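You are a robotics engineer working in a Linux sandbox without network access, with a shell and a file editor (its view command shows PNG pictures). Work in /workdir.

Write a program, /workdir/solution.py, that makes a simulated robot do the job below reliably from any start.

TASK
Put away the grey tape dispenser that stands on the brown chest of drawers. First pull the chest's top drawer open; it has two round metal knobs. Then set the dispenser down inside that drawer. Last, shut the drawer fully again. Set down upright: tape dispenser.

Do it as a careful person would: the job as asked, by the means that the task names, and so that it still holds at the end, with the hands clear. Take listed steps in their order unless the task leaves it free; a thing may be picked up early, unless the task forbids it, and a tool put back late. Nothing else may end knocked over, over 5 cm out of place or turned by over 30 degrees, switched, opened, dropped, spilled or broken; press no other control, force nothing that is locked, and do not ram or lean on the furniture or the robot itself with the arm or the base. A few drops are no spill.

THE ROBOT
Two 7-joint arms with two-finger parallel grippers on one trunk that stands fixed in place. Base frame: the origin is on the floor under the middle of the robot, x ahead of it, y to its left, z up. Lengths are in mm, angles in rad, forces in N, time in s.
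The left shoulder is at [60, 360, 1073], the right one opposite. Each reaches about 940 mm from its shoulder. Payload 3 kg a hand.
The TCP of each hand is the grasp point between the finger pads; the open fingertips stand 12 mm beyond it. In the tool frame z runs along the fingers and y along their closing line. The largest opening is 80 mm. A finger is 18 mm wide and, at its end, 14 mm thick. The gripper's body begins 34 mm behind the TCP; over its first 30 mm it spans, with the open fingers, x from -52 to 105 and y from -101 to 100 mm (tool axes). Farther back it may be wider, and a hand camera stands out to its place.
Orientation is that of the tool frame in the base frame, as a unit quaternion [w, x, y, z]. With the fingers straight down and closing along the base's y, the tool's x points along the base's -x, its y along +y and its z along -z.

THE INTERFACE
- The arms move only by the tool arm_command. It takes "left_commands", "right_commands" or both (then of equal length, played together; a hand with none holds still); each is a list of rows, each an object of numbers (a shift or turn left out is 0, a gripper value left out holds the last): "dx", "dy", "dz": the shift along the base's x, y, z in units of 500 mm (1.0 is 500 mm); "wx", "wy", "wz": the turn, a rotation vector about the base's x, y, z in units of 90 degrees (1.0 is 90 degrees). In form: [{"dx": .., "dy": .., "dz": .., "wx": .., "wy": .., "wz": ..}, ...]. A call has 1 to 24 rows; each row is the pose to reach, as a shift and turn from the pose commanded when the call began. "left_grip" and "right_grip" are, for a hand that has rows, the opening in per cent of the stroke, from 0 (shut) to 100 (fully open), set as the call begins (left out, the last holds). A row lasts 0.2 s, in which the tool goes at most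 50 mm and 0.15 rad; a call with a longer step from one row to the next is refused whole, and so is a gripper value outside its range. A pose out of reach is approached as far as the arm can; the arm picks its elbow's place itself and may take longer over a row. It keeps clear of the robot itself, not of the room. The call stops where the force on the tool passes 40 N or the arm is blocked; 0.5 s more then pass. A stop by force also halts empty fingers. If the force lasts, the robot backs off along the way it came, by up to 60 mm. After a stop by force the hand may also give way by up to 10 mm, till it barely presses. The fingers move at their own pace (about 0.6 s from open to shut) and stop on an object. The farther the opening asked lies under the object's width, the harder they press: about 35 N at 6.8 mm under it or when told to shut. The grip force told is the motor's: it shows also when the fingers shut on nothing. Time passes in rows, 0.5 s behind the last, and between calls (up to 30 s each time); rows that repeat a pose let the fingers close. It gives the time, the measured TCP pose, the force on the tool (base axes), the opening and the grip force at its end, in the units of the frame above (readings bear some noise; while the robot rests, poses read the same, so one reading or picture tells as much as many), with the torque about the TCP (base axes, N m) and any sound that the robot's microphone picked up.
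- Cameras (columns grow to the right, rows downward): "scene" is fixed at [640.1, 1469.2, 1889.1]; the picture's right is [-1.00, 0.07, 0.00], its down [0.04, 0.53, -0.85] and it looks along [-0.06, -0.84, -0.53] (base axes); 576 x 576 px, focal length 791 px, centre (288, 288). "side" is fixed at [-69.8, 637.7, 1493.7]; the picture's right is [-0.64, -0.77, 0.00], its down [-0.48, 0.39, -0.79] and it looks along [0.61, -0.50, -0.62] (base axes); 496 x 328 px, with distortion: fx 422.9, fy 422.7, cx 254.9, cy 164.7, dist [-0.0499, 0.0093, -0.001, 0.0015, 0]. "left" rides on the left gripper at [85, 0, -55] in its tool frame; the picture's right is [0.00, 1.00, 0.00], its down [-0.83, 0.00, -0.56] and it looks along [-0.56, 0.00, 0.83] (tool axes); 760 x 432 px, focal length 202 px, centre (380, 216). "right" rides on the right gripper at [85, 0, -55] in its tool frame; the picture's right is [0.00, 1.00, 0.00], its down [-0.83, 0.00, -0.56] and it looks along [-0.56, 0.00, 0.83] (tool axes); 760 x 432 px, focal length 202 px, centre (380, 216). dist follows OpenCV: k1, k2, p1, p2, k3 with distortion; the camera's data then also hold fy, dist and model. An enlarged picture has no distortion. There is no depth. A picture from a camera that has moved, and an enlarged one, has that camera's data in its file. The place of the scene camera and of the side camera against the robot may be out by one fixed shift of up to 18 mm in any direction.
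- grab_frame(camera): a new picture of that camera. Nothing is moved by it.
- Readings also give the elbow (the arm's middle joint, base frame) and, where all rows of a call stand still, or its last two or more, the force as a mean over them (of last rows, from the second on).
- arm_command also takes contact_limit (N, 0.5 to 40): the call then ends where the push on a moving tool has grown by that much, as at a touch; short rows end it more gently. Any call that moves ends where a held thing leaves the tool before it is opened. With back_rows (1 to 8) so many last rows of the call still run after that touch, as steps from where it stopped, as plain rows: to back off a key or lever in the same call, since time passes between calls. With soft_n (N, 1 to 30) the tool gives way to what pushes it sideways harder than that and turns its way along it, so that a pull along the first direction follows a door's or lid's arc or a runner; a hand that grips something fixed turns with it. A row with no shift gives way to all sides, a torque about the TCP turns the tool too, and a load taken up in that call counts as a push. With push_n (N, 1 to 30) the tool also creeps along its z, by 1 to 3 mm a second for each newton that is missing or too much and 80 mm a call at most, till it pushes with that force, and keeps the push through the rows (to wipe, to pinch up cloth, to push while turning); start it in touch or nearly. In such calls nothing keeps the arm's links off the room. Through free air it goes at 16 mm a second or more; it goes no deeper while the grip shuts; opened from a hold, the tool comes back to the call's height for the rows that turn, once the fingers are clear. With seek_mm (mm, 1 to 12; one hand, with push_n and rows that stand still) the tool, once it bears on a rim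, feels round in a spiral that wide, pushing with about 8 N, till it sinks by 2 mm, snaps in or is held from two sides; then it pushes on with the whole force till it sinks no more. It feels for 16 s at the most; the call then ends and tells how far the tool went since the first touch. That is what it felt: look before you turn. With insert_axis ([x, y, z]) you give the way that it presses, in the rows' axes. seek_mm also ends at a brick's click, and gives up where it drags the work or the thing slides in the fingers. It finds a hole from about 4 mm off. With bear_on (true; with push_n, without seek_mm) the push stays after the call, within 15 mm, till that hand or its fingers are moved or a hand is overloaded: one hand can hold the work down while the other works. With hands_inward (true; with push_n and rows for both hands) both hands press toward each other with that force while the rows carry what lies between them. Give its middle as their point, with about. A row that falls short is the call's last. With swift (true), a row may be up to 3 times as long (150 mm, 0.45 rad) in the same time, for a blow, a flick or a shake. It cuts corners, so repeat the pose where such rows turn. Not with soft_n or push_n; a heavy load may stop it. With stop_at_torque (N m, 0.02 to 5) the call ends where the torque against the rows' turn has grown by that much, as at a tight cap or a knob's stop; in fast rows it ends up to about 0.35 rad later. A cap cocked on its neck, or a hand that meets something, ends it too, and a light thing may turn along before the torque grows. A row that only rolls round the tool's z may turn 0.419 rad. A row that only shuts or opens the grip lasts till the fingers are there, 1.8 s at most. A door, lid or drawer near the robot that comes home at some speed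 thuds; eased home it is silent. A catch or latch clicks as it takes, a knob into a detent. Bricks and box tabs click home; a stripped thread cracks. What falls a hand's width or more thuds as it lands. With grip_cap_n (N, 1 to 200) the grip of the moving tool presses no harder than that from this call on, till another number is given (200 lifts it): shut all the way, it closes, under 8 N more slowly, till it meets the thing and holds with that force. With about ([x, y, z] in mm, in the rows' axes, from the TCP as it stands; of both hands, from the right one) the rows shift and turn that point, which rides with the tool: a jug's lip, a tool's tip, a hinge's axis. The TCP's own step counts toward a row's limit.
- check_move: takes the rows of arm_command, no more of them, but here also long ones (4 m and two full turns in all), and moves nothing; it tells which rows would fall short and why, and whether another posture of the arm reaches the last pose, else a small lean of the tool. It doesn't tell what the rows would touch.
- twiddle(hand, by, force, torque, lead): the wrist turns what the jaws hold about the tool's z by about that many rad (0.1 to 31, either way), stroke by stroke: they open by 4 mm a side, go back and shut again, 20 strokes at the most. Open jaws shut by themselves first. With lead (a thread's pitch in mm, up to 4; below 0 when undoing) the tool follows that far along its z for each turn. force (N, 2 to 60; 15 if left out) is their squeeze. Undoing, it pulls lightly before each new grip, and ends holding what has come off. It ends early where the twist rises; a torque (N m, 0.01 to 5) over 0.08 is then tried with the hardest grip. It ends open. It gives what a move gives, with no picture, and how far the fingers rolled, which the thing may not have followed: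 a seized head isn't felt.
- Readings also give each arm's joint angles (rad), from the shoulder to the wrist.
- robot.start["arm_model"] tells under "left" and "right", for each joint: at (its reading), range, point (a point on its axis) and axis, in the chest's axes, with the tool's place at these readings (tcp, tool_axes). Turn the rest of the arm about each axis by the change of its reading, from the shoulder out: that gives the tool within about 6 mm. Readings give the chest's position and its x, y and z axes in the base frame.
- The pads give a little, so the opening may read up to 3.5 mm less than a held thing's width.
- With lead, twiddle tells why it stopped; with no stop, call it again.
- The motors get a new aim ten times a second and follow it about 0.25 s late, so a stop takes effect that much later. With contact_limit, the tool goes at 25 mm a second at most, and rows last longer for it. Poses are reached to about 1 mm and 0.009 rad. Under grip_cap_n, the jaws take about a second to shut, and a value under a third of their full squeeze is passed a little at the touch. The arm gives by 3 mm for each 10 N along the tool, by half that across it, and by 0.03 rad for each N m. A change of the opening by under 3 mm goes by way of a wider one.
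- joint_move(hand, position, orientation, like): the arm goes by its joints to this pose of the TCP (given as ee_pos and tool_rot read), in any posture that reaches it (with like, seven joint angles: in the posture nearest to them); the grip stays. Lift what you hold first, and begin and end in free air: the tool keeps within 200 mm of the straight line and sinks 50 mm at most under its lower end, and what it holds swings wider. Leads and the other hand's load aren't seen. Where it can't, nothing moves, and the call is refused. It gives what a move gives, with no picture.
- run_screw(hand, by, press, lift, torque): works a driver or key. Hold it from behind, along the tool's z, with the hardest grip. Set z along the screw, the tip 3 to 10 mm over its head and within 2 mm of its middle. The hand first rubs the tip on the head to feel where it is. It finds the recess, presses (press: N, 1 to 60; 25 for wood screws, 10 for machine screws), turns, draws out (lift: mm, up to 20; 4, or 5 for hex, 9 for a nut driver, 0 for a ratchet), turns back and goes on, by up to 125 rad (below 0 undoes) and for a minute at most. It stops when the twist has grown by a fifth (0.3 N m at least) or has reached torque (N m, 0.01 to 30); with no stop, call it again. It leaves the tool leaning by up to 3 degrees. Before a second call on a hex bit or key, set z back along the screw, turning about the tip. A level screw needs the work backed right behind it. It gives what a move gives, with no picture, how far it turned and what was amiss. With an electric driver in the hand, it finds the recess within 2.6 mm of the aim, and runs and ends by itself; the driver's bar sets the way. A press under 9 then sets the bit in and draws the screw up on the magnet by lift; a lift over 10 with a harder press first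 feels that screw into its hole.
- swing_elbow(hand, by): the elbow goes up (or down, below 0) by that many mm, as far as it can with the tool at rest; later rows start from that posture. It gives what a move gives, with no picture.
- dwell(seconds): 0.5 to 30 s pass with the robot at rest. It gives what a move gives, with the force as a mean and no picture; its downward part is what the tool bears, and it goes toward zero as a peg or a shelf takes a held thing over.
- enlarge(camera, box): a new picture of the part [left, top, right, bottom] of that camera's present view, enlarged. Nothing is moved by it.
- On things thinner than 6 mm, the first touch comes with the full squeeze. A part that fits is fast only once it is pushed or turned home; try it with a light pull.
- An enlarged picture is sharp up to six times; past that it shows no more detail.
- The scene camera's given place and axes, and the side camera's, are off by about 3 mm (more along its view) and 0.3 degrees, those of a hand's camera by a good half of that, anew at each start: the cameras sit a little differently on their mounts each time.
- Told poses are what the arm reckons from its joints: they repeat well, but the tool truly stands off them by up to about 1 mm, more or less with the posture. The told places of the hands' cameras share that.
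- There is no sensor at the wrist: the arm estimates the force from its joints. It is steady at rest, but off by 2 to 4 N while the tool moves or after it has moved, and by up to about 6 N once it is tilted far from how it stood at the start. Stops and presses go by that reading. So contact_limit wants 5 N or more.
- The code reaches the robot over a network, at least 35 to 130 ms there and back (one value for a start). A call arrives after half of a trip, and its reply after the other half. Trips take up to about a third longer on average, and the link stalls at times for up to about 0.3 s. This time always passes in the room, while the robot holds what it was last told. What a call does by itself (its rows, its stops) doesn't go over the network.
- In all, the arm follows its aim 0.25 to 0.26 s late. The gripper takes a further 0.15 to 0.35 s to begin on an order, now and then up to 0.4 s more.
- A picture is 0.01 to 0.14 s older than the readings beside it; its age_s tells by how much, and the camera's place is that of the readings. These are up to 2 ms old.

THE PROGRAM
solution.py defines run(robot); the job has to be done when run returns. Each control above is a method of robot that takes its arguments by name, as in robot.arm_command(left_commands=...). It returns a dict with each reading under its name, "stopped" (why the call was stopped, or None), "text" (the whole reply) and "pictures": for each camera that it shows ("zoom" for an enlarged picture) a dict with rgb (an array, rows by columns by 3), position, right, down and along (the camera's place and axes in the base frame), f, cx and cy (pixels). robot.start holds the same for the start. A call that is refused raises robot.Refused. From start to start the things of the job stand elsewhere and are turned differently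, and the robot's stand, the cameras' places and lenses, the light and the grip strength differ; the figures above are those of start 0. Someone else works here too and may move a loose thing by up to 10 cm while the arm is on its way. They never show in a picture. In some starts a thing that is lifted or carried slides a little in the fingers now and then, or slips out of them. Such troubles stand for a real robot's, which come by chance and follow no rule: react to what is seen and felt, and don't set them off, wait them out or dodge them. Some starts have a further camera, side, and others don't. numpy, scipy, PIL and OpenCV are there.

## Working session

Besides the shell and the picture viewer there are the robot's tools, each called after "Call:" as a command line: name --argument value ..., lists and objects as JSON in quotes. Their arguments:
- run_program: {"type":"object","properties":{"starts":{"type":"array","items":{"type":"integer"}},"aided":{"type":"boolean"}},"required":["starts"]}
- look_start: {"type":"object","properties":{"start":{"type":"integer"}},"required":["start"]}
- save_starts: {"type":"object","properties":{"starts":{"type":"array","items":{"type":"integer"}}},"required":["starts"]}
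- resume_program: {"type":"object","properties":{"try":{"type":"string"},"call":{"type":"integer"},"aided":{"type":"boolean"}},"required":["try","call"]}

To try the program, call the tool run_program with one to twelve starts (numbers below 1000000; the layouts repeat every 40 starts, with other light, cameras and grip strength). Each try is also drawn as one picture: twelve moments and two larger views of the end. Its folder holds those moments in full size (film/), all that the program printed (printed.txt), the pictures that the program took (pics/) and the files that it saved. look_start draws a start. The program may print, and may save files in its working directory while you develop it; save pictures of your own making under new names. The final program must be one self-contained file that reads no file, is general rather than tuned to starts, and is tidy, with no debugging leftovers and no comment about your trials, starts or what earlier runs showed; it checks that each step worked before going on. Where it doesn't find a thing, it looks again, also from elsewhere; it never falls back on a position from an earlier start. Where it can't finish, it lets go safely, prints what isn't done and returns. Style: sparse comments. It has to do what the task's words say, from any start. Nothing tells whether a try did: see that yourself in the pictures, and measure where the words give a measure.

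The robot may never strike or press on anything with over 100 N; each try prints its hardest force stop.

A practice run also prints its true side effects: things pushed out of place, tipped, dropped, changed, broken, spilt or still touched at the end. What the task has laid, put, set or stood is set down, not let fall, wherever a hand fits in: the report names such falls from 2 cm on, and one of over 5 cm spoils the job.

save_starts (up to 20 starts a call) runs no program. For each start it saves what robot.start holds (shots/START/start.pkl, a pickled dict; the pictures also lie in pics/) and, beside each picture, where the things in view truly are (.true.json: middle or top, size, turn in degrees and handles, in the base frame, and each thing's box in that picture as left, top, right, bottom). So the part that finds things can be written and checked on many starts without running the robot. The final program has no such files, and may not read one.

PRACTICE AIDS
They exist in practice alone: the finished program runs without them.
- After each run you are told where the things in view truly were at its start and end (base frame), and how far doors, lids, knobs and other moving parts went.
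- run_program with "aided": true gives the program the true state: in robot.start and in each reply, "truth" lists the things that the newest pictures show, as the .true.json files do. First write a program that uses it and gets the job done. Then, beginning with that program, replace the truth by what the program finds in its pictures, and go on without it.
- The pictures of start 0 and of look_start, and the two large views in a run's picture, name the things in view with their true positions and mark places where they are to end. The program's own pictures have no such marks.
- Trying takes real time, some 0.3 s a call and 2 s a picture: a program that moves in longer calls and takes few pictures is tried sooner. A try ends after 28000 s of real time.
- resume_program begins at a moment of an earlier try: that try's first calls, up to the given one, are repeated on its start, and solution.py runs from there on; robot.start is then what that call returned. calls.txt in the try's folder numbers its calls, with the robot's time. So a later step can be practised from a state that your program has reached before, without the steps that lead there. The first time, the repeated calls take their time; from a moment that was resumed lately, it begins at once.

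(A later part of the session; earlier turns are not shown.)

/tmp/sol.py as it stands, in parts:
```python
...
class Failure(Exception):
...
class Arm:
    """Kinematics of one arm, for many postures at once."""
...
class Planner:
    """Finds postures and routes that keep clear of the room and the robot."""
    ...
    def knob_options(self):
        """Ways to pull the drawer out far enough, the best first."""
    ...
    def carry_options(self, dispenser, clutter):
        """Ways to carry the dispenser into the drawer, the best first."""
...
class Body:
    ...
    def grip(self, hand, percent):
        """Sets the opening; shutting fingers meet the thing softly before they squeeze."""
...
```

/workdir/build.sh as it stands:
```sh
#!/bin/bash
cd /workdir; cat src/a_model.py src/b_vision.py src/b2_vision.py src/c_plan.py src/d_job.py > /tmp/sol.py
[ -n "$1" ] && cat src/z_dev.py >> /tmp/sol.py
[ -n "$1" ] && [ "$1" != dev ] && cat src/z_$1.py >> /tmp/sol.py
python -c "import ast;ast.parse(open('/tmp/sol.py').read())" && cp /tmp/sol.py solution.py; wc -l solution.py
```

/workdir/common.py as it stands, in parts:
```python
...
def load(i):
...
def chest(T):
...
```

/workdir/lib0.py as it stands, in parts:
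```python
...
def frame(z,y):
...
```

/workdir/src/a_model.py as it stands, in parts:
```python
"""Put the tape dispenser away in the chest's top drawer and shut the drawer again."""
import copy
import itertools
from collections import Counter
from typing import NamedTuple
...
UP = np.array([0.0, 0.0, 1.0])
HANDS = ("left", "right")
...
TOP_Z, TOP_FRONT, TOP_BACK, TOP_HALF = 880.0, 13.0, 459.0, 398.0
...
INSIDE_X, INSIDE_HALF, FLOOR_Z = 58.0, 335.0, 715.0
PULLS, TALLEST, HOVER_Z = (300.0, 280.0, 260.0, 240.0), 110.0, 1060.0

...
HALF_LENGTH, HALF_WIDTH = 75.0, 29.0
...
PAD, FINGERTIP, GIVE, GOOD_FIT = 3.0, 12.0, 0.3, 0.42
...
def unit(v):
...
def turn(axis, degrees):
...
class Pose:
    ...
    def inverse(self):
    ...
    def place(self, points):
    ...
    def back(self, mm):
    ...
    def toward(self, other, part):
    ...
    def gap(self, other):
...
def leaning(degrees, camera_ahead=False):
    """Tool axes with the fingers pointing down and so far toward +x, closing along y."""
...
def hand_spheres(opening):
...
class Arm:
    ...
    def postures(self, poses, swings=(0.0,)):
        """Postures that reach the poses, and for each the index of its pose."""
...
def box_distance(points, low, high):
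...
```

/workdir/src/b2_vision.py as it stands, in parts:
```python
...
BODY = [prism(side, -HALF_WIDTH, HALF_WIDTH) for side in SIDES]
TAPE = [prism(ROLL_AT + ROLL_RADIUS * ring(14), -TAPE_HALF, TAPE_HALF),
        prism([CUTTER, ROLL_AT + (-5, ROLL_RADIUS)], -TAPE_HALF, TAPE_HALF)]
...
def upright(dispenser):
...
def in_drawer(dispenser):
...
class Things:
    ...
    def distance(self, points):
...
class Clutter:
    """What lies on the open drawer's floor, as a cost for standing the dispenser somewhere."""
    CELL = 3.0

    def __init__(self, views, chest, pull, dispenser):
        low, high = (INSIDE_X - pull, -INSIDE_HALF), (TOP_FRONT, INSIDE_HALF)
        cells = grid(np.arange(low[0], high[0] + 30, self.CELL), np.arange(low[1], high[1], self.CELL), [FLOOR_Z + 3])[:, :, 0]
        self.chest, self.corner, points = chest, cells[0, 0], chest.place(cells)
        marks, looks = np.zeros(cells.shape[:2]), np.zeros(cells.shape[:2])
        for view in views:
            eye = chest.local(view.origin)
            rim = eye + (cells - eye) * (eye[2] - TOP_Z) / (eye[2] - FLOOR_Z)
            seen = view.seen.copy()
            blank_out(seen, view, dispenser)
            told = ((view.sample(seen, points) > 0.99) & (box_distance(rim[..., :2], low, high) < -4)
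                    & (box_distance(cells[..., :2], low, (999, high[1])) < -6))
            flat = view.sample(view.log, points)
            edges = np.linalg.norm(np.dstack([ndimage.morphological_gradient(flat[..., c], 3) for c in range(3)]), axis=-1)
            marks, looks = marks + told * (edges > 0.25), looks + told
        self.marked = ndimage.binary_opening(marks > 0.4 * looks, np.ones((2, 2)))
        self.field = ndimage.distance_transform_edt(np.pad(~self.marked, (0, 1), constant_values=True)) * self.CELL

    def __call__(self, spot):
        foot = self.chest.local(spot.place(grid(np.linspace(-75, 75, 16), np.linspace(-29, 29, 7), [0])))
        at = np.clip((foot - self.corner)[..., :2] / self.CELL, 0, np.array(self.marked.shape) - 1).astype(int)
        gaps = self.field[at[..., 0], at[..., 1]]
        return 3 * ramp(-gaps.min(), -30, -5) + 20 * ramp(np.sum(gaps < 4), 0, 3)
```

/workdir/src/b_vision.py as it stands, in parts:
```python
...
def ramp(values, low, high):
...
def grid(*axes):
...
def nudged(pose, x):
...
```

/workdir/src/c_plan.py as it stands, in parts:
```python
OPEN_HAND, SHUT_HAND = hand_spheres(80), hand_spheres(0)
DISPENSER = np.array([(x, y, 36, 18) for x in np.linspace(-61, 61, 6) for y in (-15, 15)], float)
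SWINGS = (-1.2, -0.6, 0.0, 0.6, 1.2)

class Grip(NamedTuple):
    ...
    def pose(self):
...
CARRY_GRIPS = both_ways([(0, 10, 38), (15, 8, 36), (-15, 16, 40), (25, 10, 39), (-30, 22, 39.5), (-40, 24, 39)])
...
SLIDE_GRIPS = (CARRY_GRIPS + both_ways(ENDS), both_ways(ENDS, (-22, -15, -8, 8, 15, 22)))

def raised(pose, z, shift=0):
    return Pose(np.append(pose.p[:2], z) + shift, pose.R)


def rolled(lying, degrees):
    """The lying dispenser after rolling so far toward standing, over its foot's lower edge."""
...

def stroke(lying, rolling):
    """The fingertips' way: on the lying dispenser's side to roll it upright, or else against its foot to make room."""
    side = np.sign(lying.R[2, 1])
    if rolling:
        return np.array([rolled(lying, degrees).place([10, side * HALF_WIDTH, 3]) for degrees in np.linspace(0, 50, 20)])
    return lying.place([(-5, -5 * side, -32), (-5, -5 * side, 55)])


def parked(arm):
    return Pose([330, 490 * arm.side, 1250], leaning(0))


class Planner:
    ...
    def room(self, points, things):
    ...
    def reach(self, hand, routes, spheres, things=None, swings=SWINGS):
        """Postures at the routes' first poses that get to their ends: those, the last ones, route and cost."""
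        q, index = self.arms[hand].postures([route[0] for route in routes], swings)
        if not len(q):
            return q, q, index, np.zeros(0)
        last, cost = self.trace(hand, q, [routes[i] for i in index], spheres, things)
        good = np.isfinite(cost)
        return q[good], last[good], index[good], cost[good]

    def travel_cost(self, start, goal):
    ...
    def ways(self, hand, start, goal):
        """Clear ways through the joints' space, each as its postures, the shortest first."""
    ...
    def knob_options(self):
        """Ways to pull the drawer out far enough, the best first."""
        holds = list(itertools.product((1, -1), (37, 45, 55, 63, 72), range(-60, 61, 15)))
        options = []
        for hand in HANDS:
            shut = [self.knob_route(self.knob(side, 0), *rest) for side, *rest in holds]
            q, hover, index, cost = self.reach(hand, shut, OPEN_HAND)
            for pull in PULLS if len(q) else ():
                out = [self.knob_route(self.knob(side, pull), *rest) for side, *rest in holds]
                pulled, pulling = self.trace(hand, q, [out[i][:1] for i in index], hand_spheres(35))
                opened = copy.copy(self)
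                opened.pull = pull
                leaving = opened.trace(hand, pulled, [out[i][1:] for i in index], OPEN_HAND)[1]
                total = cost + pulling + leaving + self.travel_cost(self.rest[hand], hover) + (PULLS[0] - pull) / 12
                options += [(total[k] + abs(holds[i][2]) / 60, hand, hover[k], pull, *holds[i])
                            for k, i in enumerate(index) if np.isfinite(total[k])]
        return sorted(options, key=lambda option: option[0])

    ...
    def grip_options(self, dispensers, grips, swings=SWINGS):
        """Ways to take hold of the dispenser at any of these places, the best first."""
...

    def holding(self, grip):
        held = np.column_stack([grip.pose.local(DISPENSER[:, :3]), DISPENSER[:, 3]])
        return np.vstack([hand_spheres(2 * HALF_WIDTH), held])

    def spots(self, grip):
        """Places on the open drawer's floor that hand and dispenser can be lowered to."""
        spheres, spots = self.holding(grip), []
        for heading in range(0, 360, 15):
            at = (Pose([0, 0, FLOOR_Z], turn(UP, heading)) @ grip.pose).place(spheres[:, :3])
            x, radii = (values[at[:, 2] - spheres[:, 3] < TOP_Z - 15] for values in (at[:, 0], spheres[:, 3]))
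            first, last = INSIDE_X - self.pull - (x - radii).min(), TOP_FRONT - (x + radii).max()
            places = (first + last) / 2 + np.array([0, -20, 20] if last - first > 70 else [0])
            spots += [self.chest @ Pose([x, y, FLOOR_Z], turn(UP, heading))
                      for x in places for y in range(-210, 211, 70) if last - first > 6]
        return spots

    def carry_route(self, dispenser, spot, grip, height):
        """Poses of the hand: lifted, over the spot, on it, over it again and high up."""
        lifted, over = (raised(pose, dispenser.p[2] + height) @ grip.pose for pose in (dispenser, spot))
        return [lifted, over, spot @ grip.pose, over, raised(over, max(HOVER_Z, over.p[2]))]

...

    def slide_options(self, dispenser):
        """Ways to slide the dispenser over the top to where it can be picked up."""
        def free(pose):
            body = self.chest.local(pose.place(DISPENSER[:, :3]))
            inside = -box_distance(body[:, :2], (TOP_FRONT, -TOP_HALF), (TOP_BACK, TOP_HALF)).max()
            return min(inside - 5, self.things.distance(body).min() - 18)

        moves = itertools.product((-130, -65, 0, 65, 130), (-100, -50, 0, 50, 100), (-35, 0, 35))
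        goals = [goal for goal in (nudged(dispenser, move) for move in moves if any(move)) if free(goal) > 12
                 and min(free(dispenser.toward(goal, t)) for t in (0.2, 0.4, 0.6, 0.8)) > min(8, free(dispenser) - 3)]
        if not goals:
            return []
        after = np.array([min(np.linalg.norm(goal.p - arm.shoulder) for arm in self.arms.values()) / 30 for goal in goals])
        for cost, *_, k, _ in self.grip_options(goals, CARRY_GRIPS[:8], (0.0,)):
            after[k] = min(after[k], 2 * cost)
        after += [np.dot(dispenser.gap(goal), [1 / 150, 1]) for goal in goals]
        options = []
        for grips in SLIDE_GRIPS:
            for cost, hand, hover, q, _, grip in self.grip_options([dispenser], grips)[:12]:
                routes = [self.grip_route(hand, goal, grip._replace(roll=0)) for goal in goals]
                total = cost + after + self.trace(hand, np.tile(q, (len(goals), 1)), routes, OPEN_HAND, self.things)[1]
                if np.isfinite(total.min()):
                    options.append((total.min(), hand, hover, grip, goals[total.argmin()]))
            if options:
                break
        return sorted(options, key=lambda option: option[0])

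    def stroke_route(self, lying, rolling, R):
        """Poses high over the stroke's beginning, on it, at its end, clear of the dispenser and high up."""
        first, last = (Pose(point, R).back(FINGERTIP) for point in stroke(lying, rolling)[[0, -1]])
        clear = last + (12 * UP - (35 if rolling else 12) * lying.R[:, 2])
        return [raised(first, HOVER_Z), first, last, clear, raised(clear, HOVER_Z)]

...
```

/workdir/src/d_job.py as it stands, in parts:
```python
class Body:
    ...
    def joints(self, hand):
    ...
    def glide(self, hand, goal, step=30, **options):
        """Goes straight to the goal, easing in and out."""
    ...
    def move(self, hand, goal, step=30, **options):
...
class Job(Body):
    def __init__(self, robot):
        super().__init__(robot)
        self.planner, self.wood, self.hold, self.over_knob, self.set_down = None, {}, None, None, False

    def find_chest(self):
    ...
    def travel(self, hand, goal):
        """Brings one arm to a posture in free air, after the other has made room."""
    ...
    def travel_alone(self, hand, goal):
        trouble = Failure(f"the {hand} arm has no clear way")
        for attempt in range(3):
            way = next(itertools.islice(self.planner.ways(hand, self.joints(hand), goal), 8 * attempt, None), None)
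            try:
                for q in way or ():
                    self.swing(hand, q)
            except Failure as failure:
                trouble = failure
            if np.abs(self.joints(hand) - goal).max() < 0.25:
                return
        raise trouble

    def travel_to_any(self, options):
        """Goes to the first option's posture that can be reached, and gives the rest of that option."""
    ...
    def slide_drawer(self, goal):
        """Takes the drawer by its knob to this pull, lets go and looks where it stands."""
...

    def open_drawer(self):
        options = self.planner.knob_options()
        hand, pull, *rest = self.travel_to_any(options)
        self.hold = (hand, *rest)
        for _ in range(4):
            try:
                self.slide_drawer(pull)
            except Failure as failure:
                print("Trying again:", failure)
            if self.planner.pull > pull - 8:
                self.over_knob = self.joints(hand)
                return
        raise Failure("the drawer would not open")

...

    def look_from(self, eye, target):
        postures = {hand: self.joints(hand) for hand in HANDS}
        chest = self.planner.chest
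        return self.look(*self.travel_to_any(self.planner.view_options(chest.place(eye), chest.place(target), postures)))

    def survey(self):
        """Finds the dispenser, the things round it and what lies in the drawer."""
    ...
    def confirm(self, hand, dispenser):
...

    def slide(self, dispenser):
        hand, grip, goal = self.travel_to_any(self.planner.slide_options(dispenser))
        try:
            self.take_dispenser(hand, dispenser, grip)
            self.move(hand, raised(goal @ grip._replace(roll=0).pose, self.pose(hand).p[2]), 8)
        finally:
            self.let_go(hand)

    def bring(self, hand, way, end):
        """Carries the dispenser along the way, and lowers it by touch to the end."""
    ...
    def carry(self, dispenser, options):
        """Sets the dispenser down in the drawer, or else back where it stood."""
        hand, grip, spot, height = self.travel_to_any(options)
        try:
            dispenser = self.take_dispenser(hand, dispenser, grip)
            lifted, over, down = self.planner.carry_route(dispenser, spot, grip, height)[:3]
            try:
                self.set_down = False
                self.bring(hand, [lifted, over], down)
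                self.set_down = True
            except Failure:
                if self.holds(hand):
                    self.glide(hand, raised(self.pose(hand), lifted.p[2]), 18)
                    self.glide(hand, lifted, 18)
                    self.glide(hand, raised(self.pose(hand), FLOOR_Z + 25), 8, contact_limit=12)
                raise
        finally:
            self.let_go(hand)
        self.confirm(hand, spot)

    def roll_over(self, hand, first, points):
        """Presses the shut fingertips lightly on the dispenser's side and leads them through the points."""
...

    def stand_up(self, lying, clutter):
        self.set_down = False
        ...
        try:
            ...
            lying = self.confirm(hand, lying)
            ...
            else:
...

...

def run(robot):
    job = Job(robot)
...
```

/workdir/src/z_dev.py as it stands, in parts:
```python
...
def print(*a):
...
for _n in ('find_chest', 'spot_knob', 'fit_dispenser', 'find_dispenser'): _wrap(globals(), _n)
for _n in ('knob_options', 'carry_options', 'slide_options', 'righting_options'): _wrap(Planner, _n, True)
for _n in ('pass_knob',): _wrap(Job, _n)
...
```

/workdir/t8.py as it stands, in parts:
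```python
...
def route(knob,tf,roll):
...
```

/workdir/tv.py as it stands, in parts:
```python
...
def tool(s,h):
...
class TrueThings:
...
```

View /workdir/runs/027_start34/film.png

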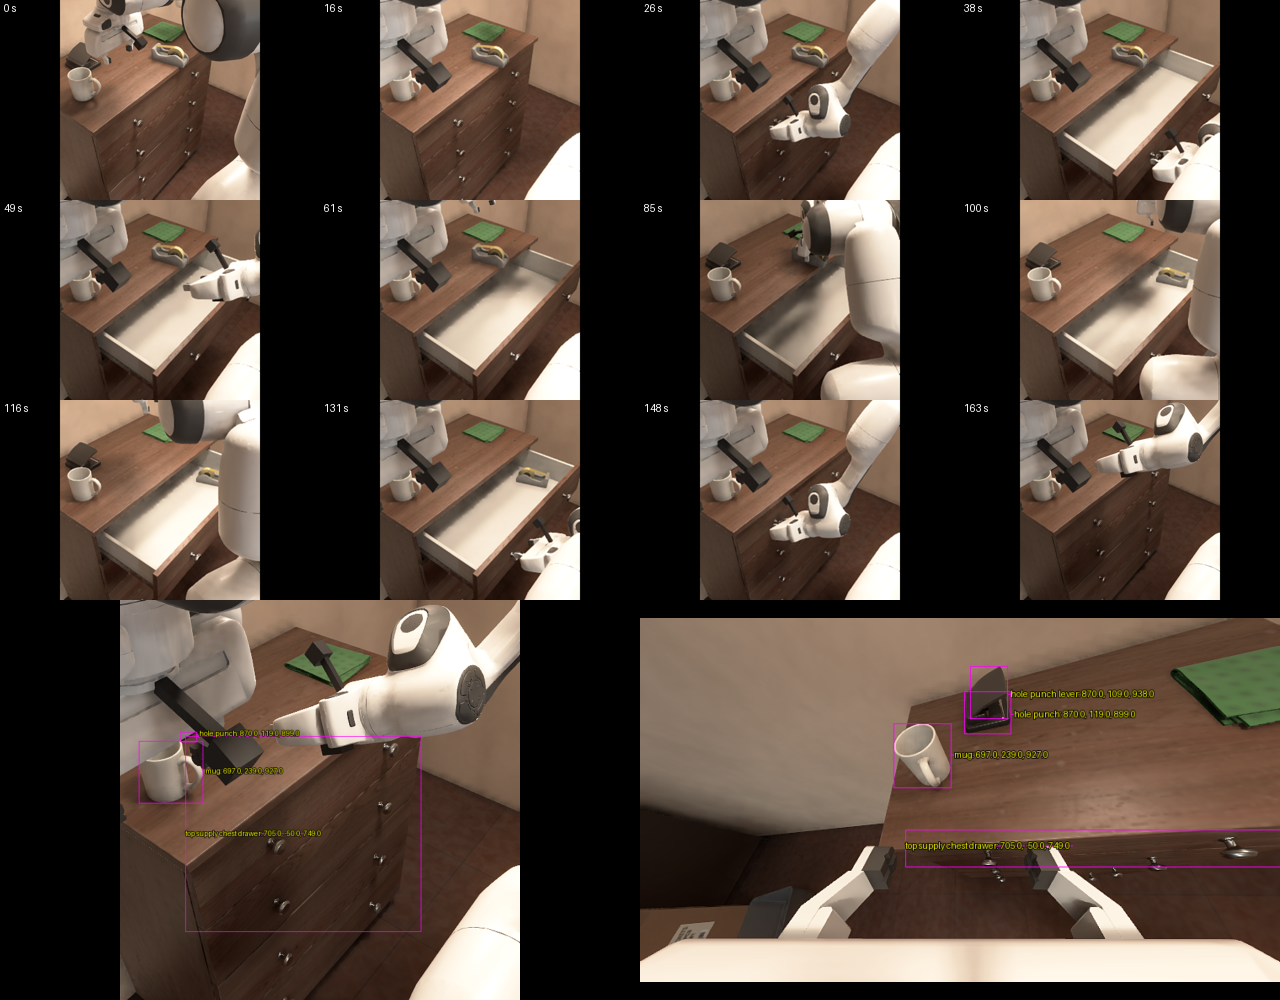

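```bash
cd /workdir && rm -rf /tmp/src_v3 && cp -r src /tmp/src_v3 && python - <<'E'
p='src/c_plan.py'; s=open(p).read()

a=s.index('def stroke(lying, rolling):'); b=s.index('def parked(arm):')
s=s[:a]+'''def standing(dispenser):
    return dispenser if upright(dispenser) else rolled(dispenser, 90)


def rolling_stroke(lying):
    """The way of fingertips that press on the lying dispenser's side, by its foot, and roll it upright."""
    side = np.sign(lying.R[2, 1])
    return np.array([rolled(lying, degrees).place([10, side * HALF_WIDTH, 3]) for degrees in np.linspace(0, 50, 20)])


def faces(dispenser):
    """Points low on the dispenser's outline, each with the direction into it."""
    outline = cv2.approxPolyDP(cv2.convexHull(dispenser.place(SHAPE)[:, :2].astype("f4")), 2, True)[:, 0]
    outline = np.column_stack([outline, [FLOOR_Z + 22] * len(outline)])
    for start, side in zip(outline, np.roll(outline, -1, 0) - outline):
        length = np.linalg.norm(side)
        for along in np.linspace(9, length - 9, int(length / 26) + 1) if length > 17 else ():
            yield start + along * unit(side), np.cross(UP, unit(side))


def pushes(dispenser, step=15):
    """Pushes along which fingertips would not slip: their face, their shift and where they leave the dispenser."""
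    for (point, inward), angle in itertools.product(faces(dispenser), (-30, 0, 30)):
        way, moved = turn(UP, angle) @ inward, dispenser
        for length in range(0, 90, step):
            tip, middle = point + length * way, moved.place(BALANCE)
            lever = (tip - middle) * [1, 1, 0]
            spin = turn(UP, np.degrees(step * np.cross(lever, way)[2] / (lever @ lever + GYRATION ** 2)))
            moved = Pose(tip + step * way + spin @ (moved.p - tip), spin @ moved.R)
            if unit(moved.place(BALANCE) - middle) @ moved.R @ dispenser.R.T @ inward < 0.75:
                break
            yield point, inward, (length + step) * way, moved


def stroke_route(first, last, away):
    """Poses high over a stroke's beginning, on it, at its end, clear of the dispenser and high up."""
    return [raised(first, HOVER_Z), first, last, last + away + 12 * UP, raised(last + away, HOVER_Z)]


'''+s[b:]

s=s.replace('''SWINGS = (-1.2''','''SHAPE, BULK = np.vstack(BODY + TAPE), (((-75, -29, 0), (75, 29, 55)), ((-6, -10, 0), (59, 10, 72)))
BALANCE, GYRATION = (0, 0, 22), 60.0
SWINGS = (-1.2''')

s=s.replace('''        q, index = self.arms[hand].postures([route[0] for route in routes], swings)
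        if not len(q):
            return q, q, index, np.zeros(0)
''','''        tool = np.array([[pose.place(spheres[:, :3]) for pose in route] for route in routes])
        clear = np.flatnonzero((self.room(tool, things) - spheres[:, 3]).min((1, 2)) > 3) if routes else []
        if not len(clear):
            return np.zeros((0, 7)), np.zeros((0, 7)), np.zeros(0, int), np.zeros(0)
        q, index = self.arms[hand].postures([routes[i][0] for i in clear], swings)
        index = clear[index]
''')

a=s.index('    def holding(self, grip):'); b=s.index('    def carry_route(')
s=s[:a]+'''    def spots(self, grip):
        """Places on the open drawer's floor that hand and dispenser can be lowered to."""
        outline, spots = footprint(grip), []
        for heading in range(0, 360, 15):
            x, radii = outline[:, :3] @ turn(UP, heading)[0], outline[:, 3]
            first, last = INSIDE_X - self.pull - (x - radii).min(), TOP_FRONT - (x + radii).max()
            places = (first + last) / 2 + np.array([0, -20, 20] if last - first > 70 else [0])
            spots += [self.chest @ Pose([x, y, FLOOR_Z], turn(UP, heading))
                      for x in places for y in range(-210, 211, 70) if last - first > 6]
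        return spots

'''+s[b:]
s=s.replace('self.holding(','holding(')
s=s.replace('''def raised(pose, z''','''def holding(grip):
    held = np.column_stack([grip.pose.local(DISPENSER[:, :3]), DISPENSER[:, 3]])
    return np.vstack([hand_spheres(2 * HALF_WIDTH), held])


@functools.cache
def footprint(grip):
    """The spheres of hand and dispenser that go into the drawer, in the dispenser's frame."""
    spheres = holding(grip)
    spheres[:, :3] = grip.pose.place(spheres[:, :3])
    return spheres[FLOOR_Z + spheres[:, 2] - spheres[:, 3] < TOP_Z - 15]


def raised(pose, z''')

a=s.index('    def slide_options(self, dispenser):'); b=s.index('        options = []\n        for grips in SLIDE_GRIPS')
s=s[:a]+'''    def leeway(self, dispenser):
        """How far the dispenser is from the drawer's walls, or from the top's edges and the things on it."""
        body = self.chest.local(dispenser.place(SHAPE))
        if in_drawer(dispenser):
            return -box_distance(body[:, :2], (INSIDE_X - self.pull, -INSIDE_HALF), (TOP_BACK, INSIDE_HALF)).max()
        body = self.chest.local(dispenser.place(DISPENSER[:, :3]))
        inside = -box_distance(body[:, :2], (TOP_FRONT, -TOP_HALF), (TOP_BACK, TOP_HALF)).max()
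        return min(inside - 5, self.things.distance(body).min() - 18)

    def awkwardness(self, dispenser):
        """A guess at how far the dispenser, once standing, is from a place where a hand can pick it up."""
        dispenser = standing(dispenser)
        far = min(np.linalg.norm(dispenser.p - arm.shoulder) for arm in self.arms.values())
        if not in_drawer(dispenser):
            return far / 30
        local, opening = self.chest.inverse() @ dispenser, ((INSIDE_X - self.pull, -INSIDE_HALF), (TOP_FRONT, INSIDE_HALF))
        overhang = min((box_distance(local.place(outline[:, :3])[:, :2], *opening) + outline[:, 3]).max()
                       for outline in map(footprint, CARRY_GRIPS[:6]))
        return 20 + max(overhang, -30) / 5 + max(far - 700, 0) / 30 + abs(local.p[1]) / 100

    def slide_options(self, dispenser, clutter):
        """Ways to slide the standing dispenser to where it can be picked up."""
        moves = itertools.product((-130, -65, 0, 65, 130), (-100, -50, 0, 50, 100), (-35, 0, 35))
        need = min(8, self.leeway(dispenser) - 3)
        goals = [goal for goal in (nudged(dispenser, move) for move in moves if any(move)) if self.leeway(goal) > 12
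                 and min(self.leeway(dispenser.toward(goal, t)) for t in (0.2, 0.4, 0.6, 0.8)) > need]
        if not goals:
            return []
        after = np.array([self.awkwardness(goal) for goal in goals])
        for cost, *_, k, _ in self.grip_options(goals, CARRY_GRIPS[:8], (0.0,)):
            after[k] = min(after[k], 2 * cost)
        after += [np.dot(dispenser.gap(goal), [1 / 150, 1]) + in_drawer(goal) * clutter(goal) for goal in goals]
'''+s[b:]

a=s.index('    def stroke_route(self, lying')
s=s[:a]+'''    def stroke_options(self, routes, cost, rolling):
        """Ways for shut fingers to follow one of these routes."""
        options = []
        for hand in HANDS:
            q, _, index, costs = self.reach(hand, routes, SHUT_HAND, self.things, (-0.8, 0.0, 0.8))
            costs += cost + self.travel_cost(self.rest[hand], q)
            options += [(c + 15 * (1 + routes[i][0].R[2, 2]), hand, posture, routes[i], rolling)
                        for c, posture, i in zip(costs, q, index)]
        return options

    def fingertip_options(self, dispenser, clutter):
        """Ways to roll the dispenser upright in the drawer or to push it to a better place there, the best first."""
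        tools = [self.chest.R @ turn(UP, a) @ leaning(lean) for lean in (0, -14, 14, -28, 28) for a in range(0, 360, 15)]
        options, need, found = [], min(5, self.leeway(dispenser) - 2), 0
        if not upright(dispenser) and self.leeway(standing(dispenser)) > 6:
            ends = rolling_stroke(dispenser)[[0, -1]]
            routes = [stroke_route(*(Pose(end, R).back(FINGERTIP) for end in ends), -35 * dispenser.R[:, 2]) for R in tools[:72]]
            options += self.stroke_options(routes, self.awkwardness(dispenser) + clutter(standing(dispenser)) - 8, True)
        ranked = [(self.awkwardness(moved) + (clutter(moved) + clutter(standing(moved))) / 2, *push, moved)
                  for *push, moved in pushes(dispenser) if self.leeway(moved) > need]
        for cost, point, inward, shift, moved in sorted(ranked, key=lambda push: push[0]):
            routes = []
            for R in tools:
                ahead = ((SHUT_HAND[-4:, :3] - FINGERTIP * UP) @ R.T @ inward + SHUT_HAND[-4:, 3]).max()
                touch = Pose(point - ahead * inward, R).back(FINGERTIP)
                palm = np.array([at.local(tool.place(SHUT_HAND[:-4, :3])) for at, tool in ((dispenser, touch), (moved, touch + shift))])
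                if min((box_distance(palm, *box) - SHUT_HAND[:-4, 3]).min() for box in BULK) > 0:
                    routes.append(stroke_route(touch + -7 * inward, touch + shift, -10 * unit(shift)))
            more = self.stroke_options(routes, cost, False)
            options, found = options + more, found + bool(more)
            if found == 3:
                break
        return sorted(options, key=lambda option: option[0])
'''
open(p,'w').write(s)

p='src/a_model.py'; s=open(p).read()
s=s.replace('import copy\n','import copy\nimport functools\n')
open(p,'w').write(s)

p='src/b2_vision.py'; s=open(p).read()
s=s.replace('''        foot = self.chest.local(spot.place(grid(np.linspace(-75, 75, 16), np.linspace(-29, 29, 7), [0])))
''','''        across = ([-29, -19, -10, 0, 10, 19, 29], [0]) if upright(spot) else ([0], [0, 10, 20, 30, 40, 50, 60])
        foot = self.chest.local(spot.place(grid(np.linspace(-75, 75, 16), *across)))
''')
s=s.replace('as a cost for standing the dispenser somewhere','as a cost for having the dispenser somewhere')
open(p,'w').write(s)
E
cat common.py | head -40; python -V; nproc
```

```text
import pickle,json,glob,numpy as np
def load(i):
    s=pickle.load(open(f'shots/{i}/start.pkl','rb'))
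    T={}
    for f in glob.glob(f'shots/{i}/pics/*.true.json'):
        for t in json.load(open(f))['things']: T[t['name']]=t
    return s,T
def ray(p,u,v):
    d=np.array(p['along'])+np.array(p['right'])*(u-p['cx'])/p['f']+np.array(p['down'])*(v-p['cy'])/p['f']
    return d/np.linalg.norm(d)
def onz(p,u,v,z):
    d=ray(p,u,v); o=np.array(p['position']); return o+d*(z-o[2])/d[2]
def proj(p,X):
    X=np.asarray(X,float)-p['position']
    z=X@p['along']; x=X@p['right']/z; y=X@p['down']/z
    if 'dist' in p:
        k1,k2,p1,p2,k3=p['dist']; r=x*x+y*y; g=1+k1*r+k2*r*r+k3*r**3
        x,y=x*g+2*p1*x*y+p2*(r+2*x*x),y*g+p1*(r+2*y*y)+2*p2*x*y
    return np.stack([p['cx']+p['f']*x,p['cy']+p.get('fy',p['f'])*y],-1),z
def ortho(p,z,x0,x1,y0,y1,res=1.0):
    import cv2
    xs=np.arange(x1,x0,-res); ys=np.arange(y1,y0,-res)
    X=np.stack(np.broadcast_arrays(xs[:,None],ys[None,:],z),-1)
    uv,d=proj(p,X); uv[d<1]=-10
    return cv2.remap(p['rgb'],(uv[...,0]-.5).astype('f4'),(uv[...,1]-.5).astype('f4'),cv2.INTER_CUBIC)
def chest(T):
    d=T['top supply chest drawer']; h=np.array(d['handles']); m=h.mean(0); m[2]=0
    a=-np.array(d['axis']); a/=np.linalg.norm(a); l=np.array([-a[1],a[0],0])
    return m,np.column_stack([a,l,[0,0,1]])
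def loadpic(f):
    from PIL import Image
    p=json.load(open(f+'.json')); p={k:(np.array(v) if isinstance(v,list) else v) for k,v in p.items()}
    p['rgb']=np.array(Image.open(f+'.png').convert('RGB')); return p
def tri(obs):
    A=np.zeros((3,3)); b=np.zeros(3)
    for p,u,v in obs:
        d=ray(p,u,v); M=np.eye(3)-np.outer(d,d); A+=M; b+=M@p['position']
    return np.linalg.solve(A,b)
Python 3.13.15
2
```

```bash
cd /workdir && python - <<'E'
p='src/d_job.py'; s=open(p).read()
a=s.index('    def stand_up(self'); b=s.index('def run(robot):')
s=s[:a]+'''    def stroke(self, dispenser, options):
        """Rolls the dispenser upright, or pushes it on, with shut fingers."""
        hand, route, rolling = self.travel_to_any(options)
        try:
            self.move(hand, raised(route[0], TOP_Z + 25), 20)
            seen = self.confirm(hand, dispenser)
            first, last, clear = (pose + (seen.place(dispenser.local(route[1].p)) - route[1].p) for pose in route[1:4])
            self.grip(hand, 0)
            self.move(hand, first + 25 * UP, 12, contact_limit=10)
            if rolling:
                self.roll_over(hand, first, rolling_stroke(seen))
            else:
                self.move(hand, first, 8, contact_limit=10)
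                self.glide(hand, last, 8, contact_limit=20)
            self.glide(hand, self.pose(hand) + (clear.p - last.p), 4)
        finally:
            self.glide(hand, raised(self.pose(hand), HOVER_Z))
            self.grip(hand, 100)

    def advance(self, dispenser, clutter):
        """Does the next thing toward setting the dispenser down; tells whether that is done."""
        planner = self.planner
        if upright(dispenser) and in_drawer(dispenser) and self.set_down:
            return True
        self.set_down = False
        if upright(dispenser) and (options := planner.carry_options(dispenser, clutter)):
            self.carry(dispenser, options)
        elif upright(dispenser) and (options := planner.slide_options(dispenser, clutter)):
            self.slide(dispenser, options)
        else:
            self.stroke(dispenser, planner.fingertip_options(dispenser, clutter) if in_drawer(dispenser) else [])
        return self.set_down

    def put_away(self):
        for _ in range(20):
            try:
                if self.advance(*self.survey()):
                    return
            except Failure as failure:
                print("Trying again:", failure)
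        raise Failure("the dispenser could not be set down in the drawer")


'''+s[b:]
s=s.replace('''    def slide(self, dispenser):
        hand, grip, goal = self.travel_to_any(self.planner.slide_options(dispenser))
''','''    def slide(self, dispenser, options):
        hand, grip, goal = self.travel_to_any(options)
''')
s=s.replace('''                self.set_down = False
                self.bring(''','''                self.bring(''')
open(p,'w').write(s)
p='src/z_dev.py'; s=open(p).read()
s=s.replace("'righting_options'","'fingertip_options'")
open(p,'w').write(s)
E
cat > tpush.py <<'E'
"""offline: random landing poses, planner + model, count steps till a carry is possible"""
from tv import *
np.set_printoptions(suppress=True,linewidth=200,precision=0)
class NoClutter:
    def __init__(s,C,pull): s.C,s.pull=C,pull
    def __call__(s,spot):
        across = ([-29, -19, -10, 0, 10, 19, 29], [0]) if upright(spot) else ([0], [0, 10, 20, 30, 40, 50, 60])
        foot = s.C.local(spot.place(grid(np.linspace(-75, 75, 16), *across)))[...,:2]
        g=np.maximum(box_distance(foot,(58-s.pull,-40),(95-s.pull,330)),0)
        return 3*ramp(-g.min(),-30,-5)+20*ramp(np.sum(g<4),0,3)
seed=int(sys.argv[1]); N=int(sys.argv[2]); verbose=len(sys.argv)>3
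PULL={29:280,30:260,34:260}
for k in range(seed,seed+N):
    rng=np.random.default_rng(k); n=int(rng.integers(40)); s,T=load(n); C=Pose(*tchest(T))
    P=Planner({h:Arm(s,h) for h in HANDS},C); P.pull=PULL.get(n,300); P.things=TrueThings(T,C); cl=NoClutter(C,P.pull)
    while True:
        side=rng.choice([0,0,1,-1,1,-1]); L=Pose([rng.uniform(58-P.pull,20),rng.uniform(-320,250),FLOOR_Z],turn(UP,rng.uniform(0,360)))
        D=C@L@(Pose([0,36*side,29],turn([side,0,0],90)) if side else Pose([0,0,0],np.eye(3)))
        if P.leeway(D)>3 and cl(D)<10: break
    d=lambda D:'%s%s hd%.0f'%('U' if upright(D) else 'L%+d'%np.sign(D.R[2,1]),C.local(D.place([0,0,36]))[:2],(C.inverse()@D).heading)
    out=[d(D)]; t=time.time(); tm=0
    for step in range(10):
        t0=time.time()
        if upright(D) and P.grip_options([D],CARRY_GRIPS): out.append('OK'); break
        o=P.slide_options(D,cl) if upright(D) else []
        if o: D=o[0][-1]; out.append('slide')
        else:
            o=P.fingertip_options(D,cl)
            if not o: out.append('STUCK'); break
            _,hand,q,route,rolling=o[0]
            if rolling: D=rolled(D,90); out.append('roll')
            else:
                tip=route[1].back(-12).p; shift=route[2].p-route[1].p
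                best=min(pushes(D),key=lambda p:np.linalg.norm(p[0]-tip-p[1]*20)+np.linalg.norm(p[2]+7*p[1]-shift)*3); D=best[3]; out.append('push%.0f'%np.linalg.norm(best[2]))
        D=nudged(D,rng.normal(size=3)*[2,2,3]); tm=max(tm,time.time()-t0)
        if verbose: out.append(d(D))
    print(k,'lay',n,*out,'| max %.0fs'%tm,flush=True)
E
./build.sh dev; (timeout 500 python tpush.py 0 16 > /tmp/p1.txt 2>&1 &) ; timeout 500 python tpush.py 100 16; sleep 5; cat /tmp/p1.txt
```

```text
1339 solution.py
100 lay 30 L-1[ -70. -155.] hd15 push75 roll OK | max 2s
101 lay 12 L-1[ -0. 176.] hd131 push15 push15 push15 push15 push15 STUCK | max 8s
102 lay 17 U[-88. 150.] hd107 OK | max 0s
103 lay 22 L-1[-58. -70.] hd173 roll OK | max 3s
104 lay 28 L-1[ -61. -197.] hd45 push30 push15 push15 push15 push15 push15 push15 push15 push15 push15 | max 6s
105 lay 11 L-1[  18. -265.] hd-178 push15 push15 STUCK | max 6s
106 lay 21 U[  13. -234.] hd106 push15 push15 push15 STUCK | max 4s
107 lay 4 L-1[-117.  -33.] hd-95 push75 roll OK | max 3s
108 lay 0 L-1[ -76. -253.] hd126 push60 roll OK | max 10s
109 lay 22 L-1[-22. 108.] hd119 push45 push15 push15 push15 push15 push15 push15 push15 push15 push15 | max 8s
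110 lay 23 L-1[-108.   86.] hd-179 roll OK | max 4s
111 lay 18 L+1[   4. -146.] hd-141 push15 push15 push15 push15 push15 push15 STUCK | max 7s
112 lay 7 U[-21. 135.] hd6 slide OK | max 1s
113 lay 11 L+1[ 20. -37.] hd61 push15 push15 push15 push15 push15 push15 push15 push15 push15 push15 | max 6s
114 lay 6 L-1[-73. -72.] hd-175 roll OK | max 2s
115 lay 25 L+1[-84. -10.] hd-64 push75 roll OK | max 5s
0 lay 34 U[ 1. 26.] hd-97 push75 push15 push15 push15 push15 push15 push15 push15 push15 push15 | max 6s
1 lay 18 L-1[   7. -238.] hd-18 push45 push15 push15 push15 push15 push15 push15 STUCK | max 5s
2 lay 33 L+1[ -51. -213.] hd20 roll OK | max 7s
3 lay 32 U[-129.  -47.] hd58 OK | max 0s
4 lay 29 L-1[-98. 236.] hd29 roll OK | max 3s
5 lay 26 L+1[-30. -26.] hd103 push30 roll OK | max 7s
6 lay 17 L-1[-152. -110.] hd135 roll OK | max 2s
7 lay 37 L-1[ -7. 122.] hd81 push75 push30 push15 push15 push15 push15 push15 push15 push15 push15 | max 7s
8 lay 28 U[  17. -138.] hd-76 push75 push15 push15 push15 push15 push15 push15 push15 STUCK | max 5s
9 lay 16 L-1[ -2. 170.] hd-29 push45 push15 push15 push15 push15 push15 push15 STUCK | max 9s
10 lay 31 L-1[-131.  225.] hd-63 push75 roll OK | max 4s
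11 lay 5 U[-111.   23.] hd10 OK | max 0s
12 lay 24 U[   6. -212.] hd65 push15 push15 STUCK | max 4s
13 lay 35 L-1[-18. 142.] hd94 push75 push75 push15 push15 push15 push15 STUCK | max 9s
14 lay 6 L+1[-98. 115.] hd-102 push60 roll OK | max 4s
15 lay 37 L+1[ -28. -124.] hd16 push45 roll OK | max 8s
```

```bash
cd /workdir && cat > tpull.py <<'E'
from tv import *
seen=set()
for n in range(40):
    s,T=load(n); C=Pose(*tchest(T)); key=(round(C.p[0]/5),round(C.p[1]/5),round(C.heading))
    if key in seen: continue
    seen.add(key)
    P=Planner({h:Arm(s,h) for h in HANDS},C)
    PULLS=(338.,320.,300.,280.,260.,240.)
    o=P.knob_options(); out=[]
    for pull in PULLS[:5]:
        c=[x[0]-(338-pull)/12 for x in o if x[3]==pull]; out.append('%.0f:%s'%(pull,'%.1f'%min(c) if c else ' - '))
    print(n,np.round(C.p[:2]),round(C.heading),*out,flush=True)
E
timeout 560 python tpull.py
```

```text
0 [535. -50.] 0 338: -  320: -  300: -  280:1.6 260:-0.1
1 [ 767. -152.] 45 338: -  320: -  300:0.9 280:0.7 260:0.6
2 [ 585. -100.] 0 338: -  320: -  300:-0.1 280:-0.1 260:-0.1
4 [696. -11.] 45 338: -  320: -  300:0.0 280:0.0 260:-0.1
6 [767. -11.] 45 338: -  320: -  300:-0.0 280:-0.0 260:-0.0
7 [550. 485.] 90 338: -  320: -  300:0.4 280:0.4 260:0.4
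8 [635. -50.] 0 338: -  320: -  300:0.1 280:0.1 260:0.1
9 [ 802. -117.] 45 338: -  320: -  300:0.6 280:0.4 260:0.2
11 [ 585. -200.] 0 338: -  320: -  300:-0.0 280:-0.0 260:-0.0
12 [838. -82.] 45 338: -  320: -  300:0.2 280:0.2 260:0.2
14 [ 535. -550.] 0 338: -  320: -  300:-0.3 280:-0.3 260:-0.3
15 [767. -81.] 45 338: -  320: -  300:0.9 280:0.3 260:0.3
16 [ 732. -117.] 45 338: -  320: -  300:0.2 280:0.2 260:0.2
17 [ 635. -250.] 0 338: -  320: -  300:-0.2 280:-0.2 260:-0.2
19 [650. 435.] 90 338: -  320: -  300:-0.3 280:-0.3 260:-0.3
23 [600. 435.] 90 338: -  320: -  300:-0.0 280:-0.1 260:-0.1
32 [585.   0.] 0 338: -  320: -  300:1.2 280:0.3 260:0.3
36 [732. -46.] 45 338: -  320: -  300:0.5 280:0.5 260:-0.0
```

```bash
cd /workdir && sed -i 's/^    PULLS=(338.*/    import tv; tv.PULLS=PULLS=(338.,320.,300.,280.,260.,240.)/' tpull.py && timeout 560 python tpull.py
```

```text
0 [535. -50.] 0 338: -  320: -  300: -  280:4.7 260:3.1
1 [ 767. -152.] 45 338:4.4 320:4.2 300:4.0 280:3.9 260:3.8
2 [ 585. -100.] 0 338:4.0 320:3.2 300:3.0 280:3.0 260:3.0
4 [696. -11.] 45 338:3.2 320:3.2 300:3.2 280:3.2 260:3.0
6 [767. -11.] 45 338:3.9 320:3.2 300:3.2 280:3.1 260:3.1
7 [550. 485.] 90 338:3.6 320:3.6 300:3.6 280:3.5 260:3.5
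8 [635. -50.] 0 338:3.2 320:3.2 300:3.2 280:3.2 260:3.3
9 [ 802. -117.] 45 338:4.0 320:3.8 300:3.8 280:3.6 260:3.4
11 [ 585. -200.] 0 338:4.5 320:3.6 300:3.1 280:3.1 260:3.1
12 [838. -82.] 45 338:3.8 320:3.6 300:3.3 280:3.4 260:3.4
14 [ 535. -550.] 0 338:2.9 320:2.9 300:2.9 280:2.9 260:2.8
15 [767. -81.] 45 338:4.2 320:4.2 300:4.1 280:3.5 260:3.4
16 [ 732. -117.] 45 338:3.4 320:3.4 300:3.4 280:3.4 260:3.4
17 [ 635. -250.] 0 338:2.9 320:2.9 300:2.9 280:3.0 260:3.0
19 [650. 435.] 90 338:3.0 320:2.9 300:2.9 280:2.9 260:2.8
23 [600. 435.] 90 338:3.2 320:3.2 300:3.1 280:3.1 260:3.1
32 [585.   0.] 0 338: -  320: -  300:4.4 280:3.5 260:3.5
36 [732. -46.] 45 338:3.7 320:3.7 300:3.7 280:3.7 260:3.2
```

```bash
cd /workdir && python - <<'E'
p='src/a_model.py'; s=open(p).read()
s=s.replace("PULLS, TALLEST, HOVER_Z = (300.0, 280.0, 260.0, 240.0), 110.0, 1060.0","PULLS, TALLEST, HOVER_Z = (335.0, 300.0, 280.0, 260.0, 240.0), 110.0, 1060.0")
open(p,'w').write(s)
p='src/c_plan.py'; s=open(p).read()
s=s.replace("            for pull in PULLS if len(q) else ():\n","            for rank, pull in enumerate(PULLS if len(q) else ()):\n")
s=s.replace("+ (PULLS[0] - pull) / 12\n","+ 1.6 * rank\n")
s=s.replace('"""Ways to pull the drawer out far enough, the best first."""','"""Ways to hold a knob, each with the pull that it allows, the best first."""')
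open(p,'w').write(s)
p='src/d_job.py'; s=open(p).read()
a=s.index('    def open_drawer(self):'); b=s.index('    def look_from(')
s=s[:a]+'''    def set_drawer(self, pull):
        hand = self.hold[0]
        self.travel(hand, self.over_knob)
        for _ in range(4):
            try:
                self.slide_drawer(pull)
            except Failure as failure:
                print("Trying again:", failure)
            if abs(self.planner.pull - pull) < (8 if pull else 4):
                self.over_knob = self.joints(hand)
                return
        raise Failure(f"the drawer would not {'open' if pull else 'shut'}")

    def open_drawer(self):
        hand, self.farthest, *rest = self.travel_to_any(self.planner.knob_options())
        self.hold, self.over_knob = (hand, *rest), self.joints(hand)
        self.set_drawer(min(self.farthest, PULLS[1]))

    def shut_drawer(self):
        self.set_drawer(0)

'''+s[b:]
s=s.replace('''        self.planner, self.wood, self.hold, self.over_knob, self.set_down = None, {}, None, None, False
''','''        self.planner, self.wood, self.set_down = None, {}, False
        self.hold, self.over_knob, self.farthest = None, None, 0
''')
s=s.replace('''            self.carry(dispenser, options)
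        elif upright''','''            self.carry(dispenser, options)
        elif in_drawer(dispenser) and self.farthest > planner.pull + 10:
            pull, self.farthest = self.farthest, 0
            self.set_drawer(pull)
        elif upright''')
s=s.replace('''        trouble = Failure(f"the {hand} arm has no clear way")
        for attempt in range(3):
            way = next(itertools.islice(self.planner.ways(hand, self.joints(hand), goal), 8 * attempt, None), None)
''','''        trouble = Failure(f"the {hand} arm has no clear way")
        for attempt in range(3 if np.abs(self.joints(hand) - goal).max() > 0.01 else 0):
            way = next(itertools.islice(self.planner.ways(hand, self.joints(hand), goal), 8 * attempt, None), None)
''') if False else s
open(p,'w').write(s)

p='tpush.py'; s=open(p).read()
s=s.replace("rng.uniform(58-P.pull,20)","rng.uniform(-90,-10) if k%3 else rng.uniform(58-P.pull,-90)")
s=s.replace("PULL={29:280,30:260,34:260}","PULL={0:280,29:280,30:260,34:260}")
s=s.replace("        o=P.slide_options(D,cl)","        if P.pull==300 and n!=32: P.pull=cl.pull=335; D=D+-35*C.R[:,0]; out.append('open'); continue\n        o=P.slide_options(D,cl)")
open(p,'w').write(s)
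E
./build.sh dev; (timeout 550 python tpush.py 0 30 > /tmp/p1.txt 2>&1 &) ; timeout 550 python tpush.py 100 30; sleep 15; cat /tmp/p1.txt
```

```text
1339 solution.py
100 lay 30 L-1[ -42. -155.] hd15 push45 roll OK | max 2s
101 lay 12 L-1[-61. 127.] hd-147 open roll OK | max 10s
102 lay 17 U[-153.  150.] hd107 open slide OK | max 2s
103 lay 22 U[ -72. -216.] hd-50 OK | max 0s
104 lay 28 L-1[ -35. -197.] hd45 open push15 push15 push15 push15 push15 push15 push15 push15 push15 | max 5s
105 lay 11 L-1[ -91. -265.] hd-178 open roll OK | max 5s
106 lay 21 L-1[ -87. -250.] hd167 open roll OK | max 6s
107 lay 4 L-1[-52. -33.] hd-95 open roll OK | max 7s
108 lay 0 L-1[-139. -253.] hd126 push30 roll OK | max 4s
109 lay 22 L-1[-23. 108.] hd119 open push60 push90 roll OK | max 8s
110 lay 23 L-1[-49.  86.] hd-179 open roll OK | max 4s
111 lay 18 L+1[ -99. -146.] hd-141 open roll OK | max 3s
112 lay 7 U[-22. 135.] hd6 open OK | max 0s
113 lay 11 U[ -78. -237.] hd-140 open OK | max 0s
114 lay 6 U[-157. -225.] hd114 open push30 slide OK | max 2s
115 lay 25 L+1[-42. -10.] hd-64 open push90 roll OK | max 2s
116 lay 9 U[-20. 226.] hd-18 open slide OK | max 2s
117 lay 5 U[-114.   59.] hd116 OK | max 0s
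118 lay 15 L-1[ -15. -162.] hd78 open push75 push75 push90 roll OK | max 7s
119 lay 17 L-1[-31. 147.] hd52 open push75 roll OK | max 7s
120 lay 12 L-1[-93.  47.] hd12 open roll OK | max 5s
121 lay 10 L-1[-66. 150.] hd-151 open roll OK | max 7s
122 lay 34 L+1[ -76. -105.] hd75 push30 push90 push15 push15 push15 push15 push15 push15 push15 push15 | max 5s
123 lay 0 L+1[-115.  206.] hd100 push60 push45 roll OK | max 4s
124 lay 35 L+1[-27. 232.] hd-91 open push15 push15 push15 push15 push15 push15 push15 push15 STUCK | max 6s
125 lay 18 L-1[-51. -98.] hd65 open push90 roll OK | max 3s
126 lay 12 U[ -99. -282.] hd-8 open push15 STUCK | max 4s
127 lay 20 U[ -73. -149.] hd-32 OK | max 0s
128 lay 28 L-1[-52. -73.] hd145 open push90 roll OK | max 8s
129 lay 22 L+1[-122.  199.] hd129 open push75 roll OK | max 3s
0 lay 34 U[-100.   26.] hd-97 push90 OK | max 1s
1 lay 18 L-1[ -14. -238.] hd-18 open push60 push15 push15 push15 push15 push15 push15 push15 push15 | max 5s
2 lay 33 U[-66. 144.] hd33 OK | max 0s
3 lay 32 U[-130. -255.] hd141 push15 push15 push15 STUCK | max 3s
4 lay 29 L-1[-49. 236.] hd29 push75 push15 push15 STUCK | max 4s
5 lay 26 L+1[-25. -26.] hd103 open roll OK | max 1s
6 lay 17 L-1[-139. -250.] hd19 open push15 push15 push15 push15 push15 push15 STUCK | max 6s
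7 lay 37 L-1[-18. 122.] hd81 open push90 push75 push45 roll OK | max 9s
8 lay 28 U[ -11. -138.] hd-76 open slide OK | max 2s
9 lay 16 L-1[-103.  170.] hd-29 open push90 roll OK | max 10s
10 lay 31 L-1[-73. 152.] hd54 open push60 roll OK | max 4s
11 lay 5 U[-50.  23.] hd10 OK | max 0s
12 lay 24 U[ -98. -212.] hd65 OK | max 0s
13 lay 35 L-1[-22. 142.] hd94 open push90 push75 roll OK | max 7s
14 lay 6 L+1[-61.  81.] hd-50 open push75 roll OK | max 8s
15 lay 37 L+1[-118. -124.] hd16 open roll OK | max 3s
16 lay 21 U[-88. 179.] hd-53 OK | max 0s
17 lay 29 L-1[-77.  -2.] hd133 push60 roll OK | max 4s
18 lay 35 L+1[-133. -160.] hd30 open push60 roll OK | max 5s
19 lay 23 L+1[ -16. -164.] hd22 open roll OK | max 3s
20 lay 35 U[ -53. -251.] hd-172 open push15 push15 push15 push15 push15 STUCK | max 7s
21 lay 12 U[-93. -79.] hd40 OK | max 0s
22 lay 30 U[-11. 165.] hd-59 push15 push15 slide slide slide OK | max 5s
23 lay 1 L+1[ -39. -247.] hd41 open roll OK | max 4s
24 lay 15 L-1[-129.  148.] hd-104 open push90 roll OK | max 14s
25 lay 20 U[ -90. -197.] hd132 OK | max 0s
26 lay 34 L+1[-46.  42.] hd61 push45 push15 push15 push15 push15 push15 push15 push15 push15 push15 | max 4s
```

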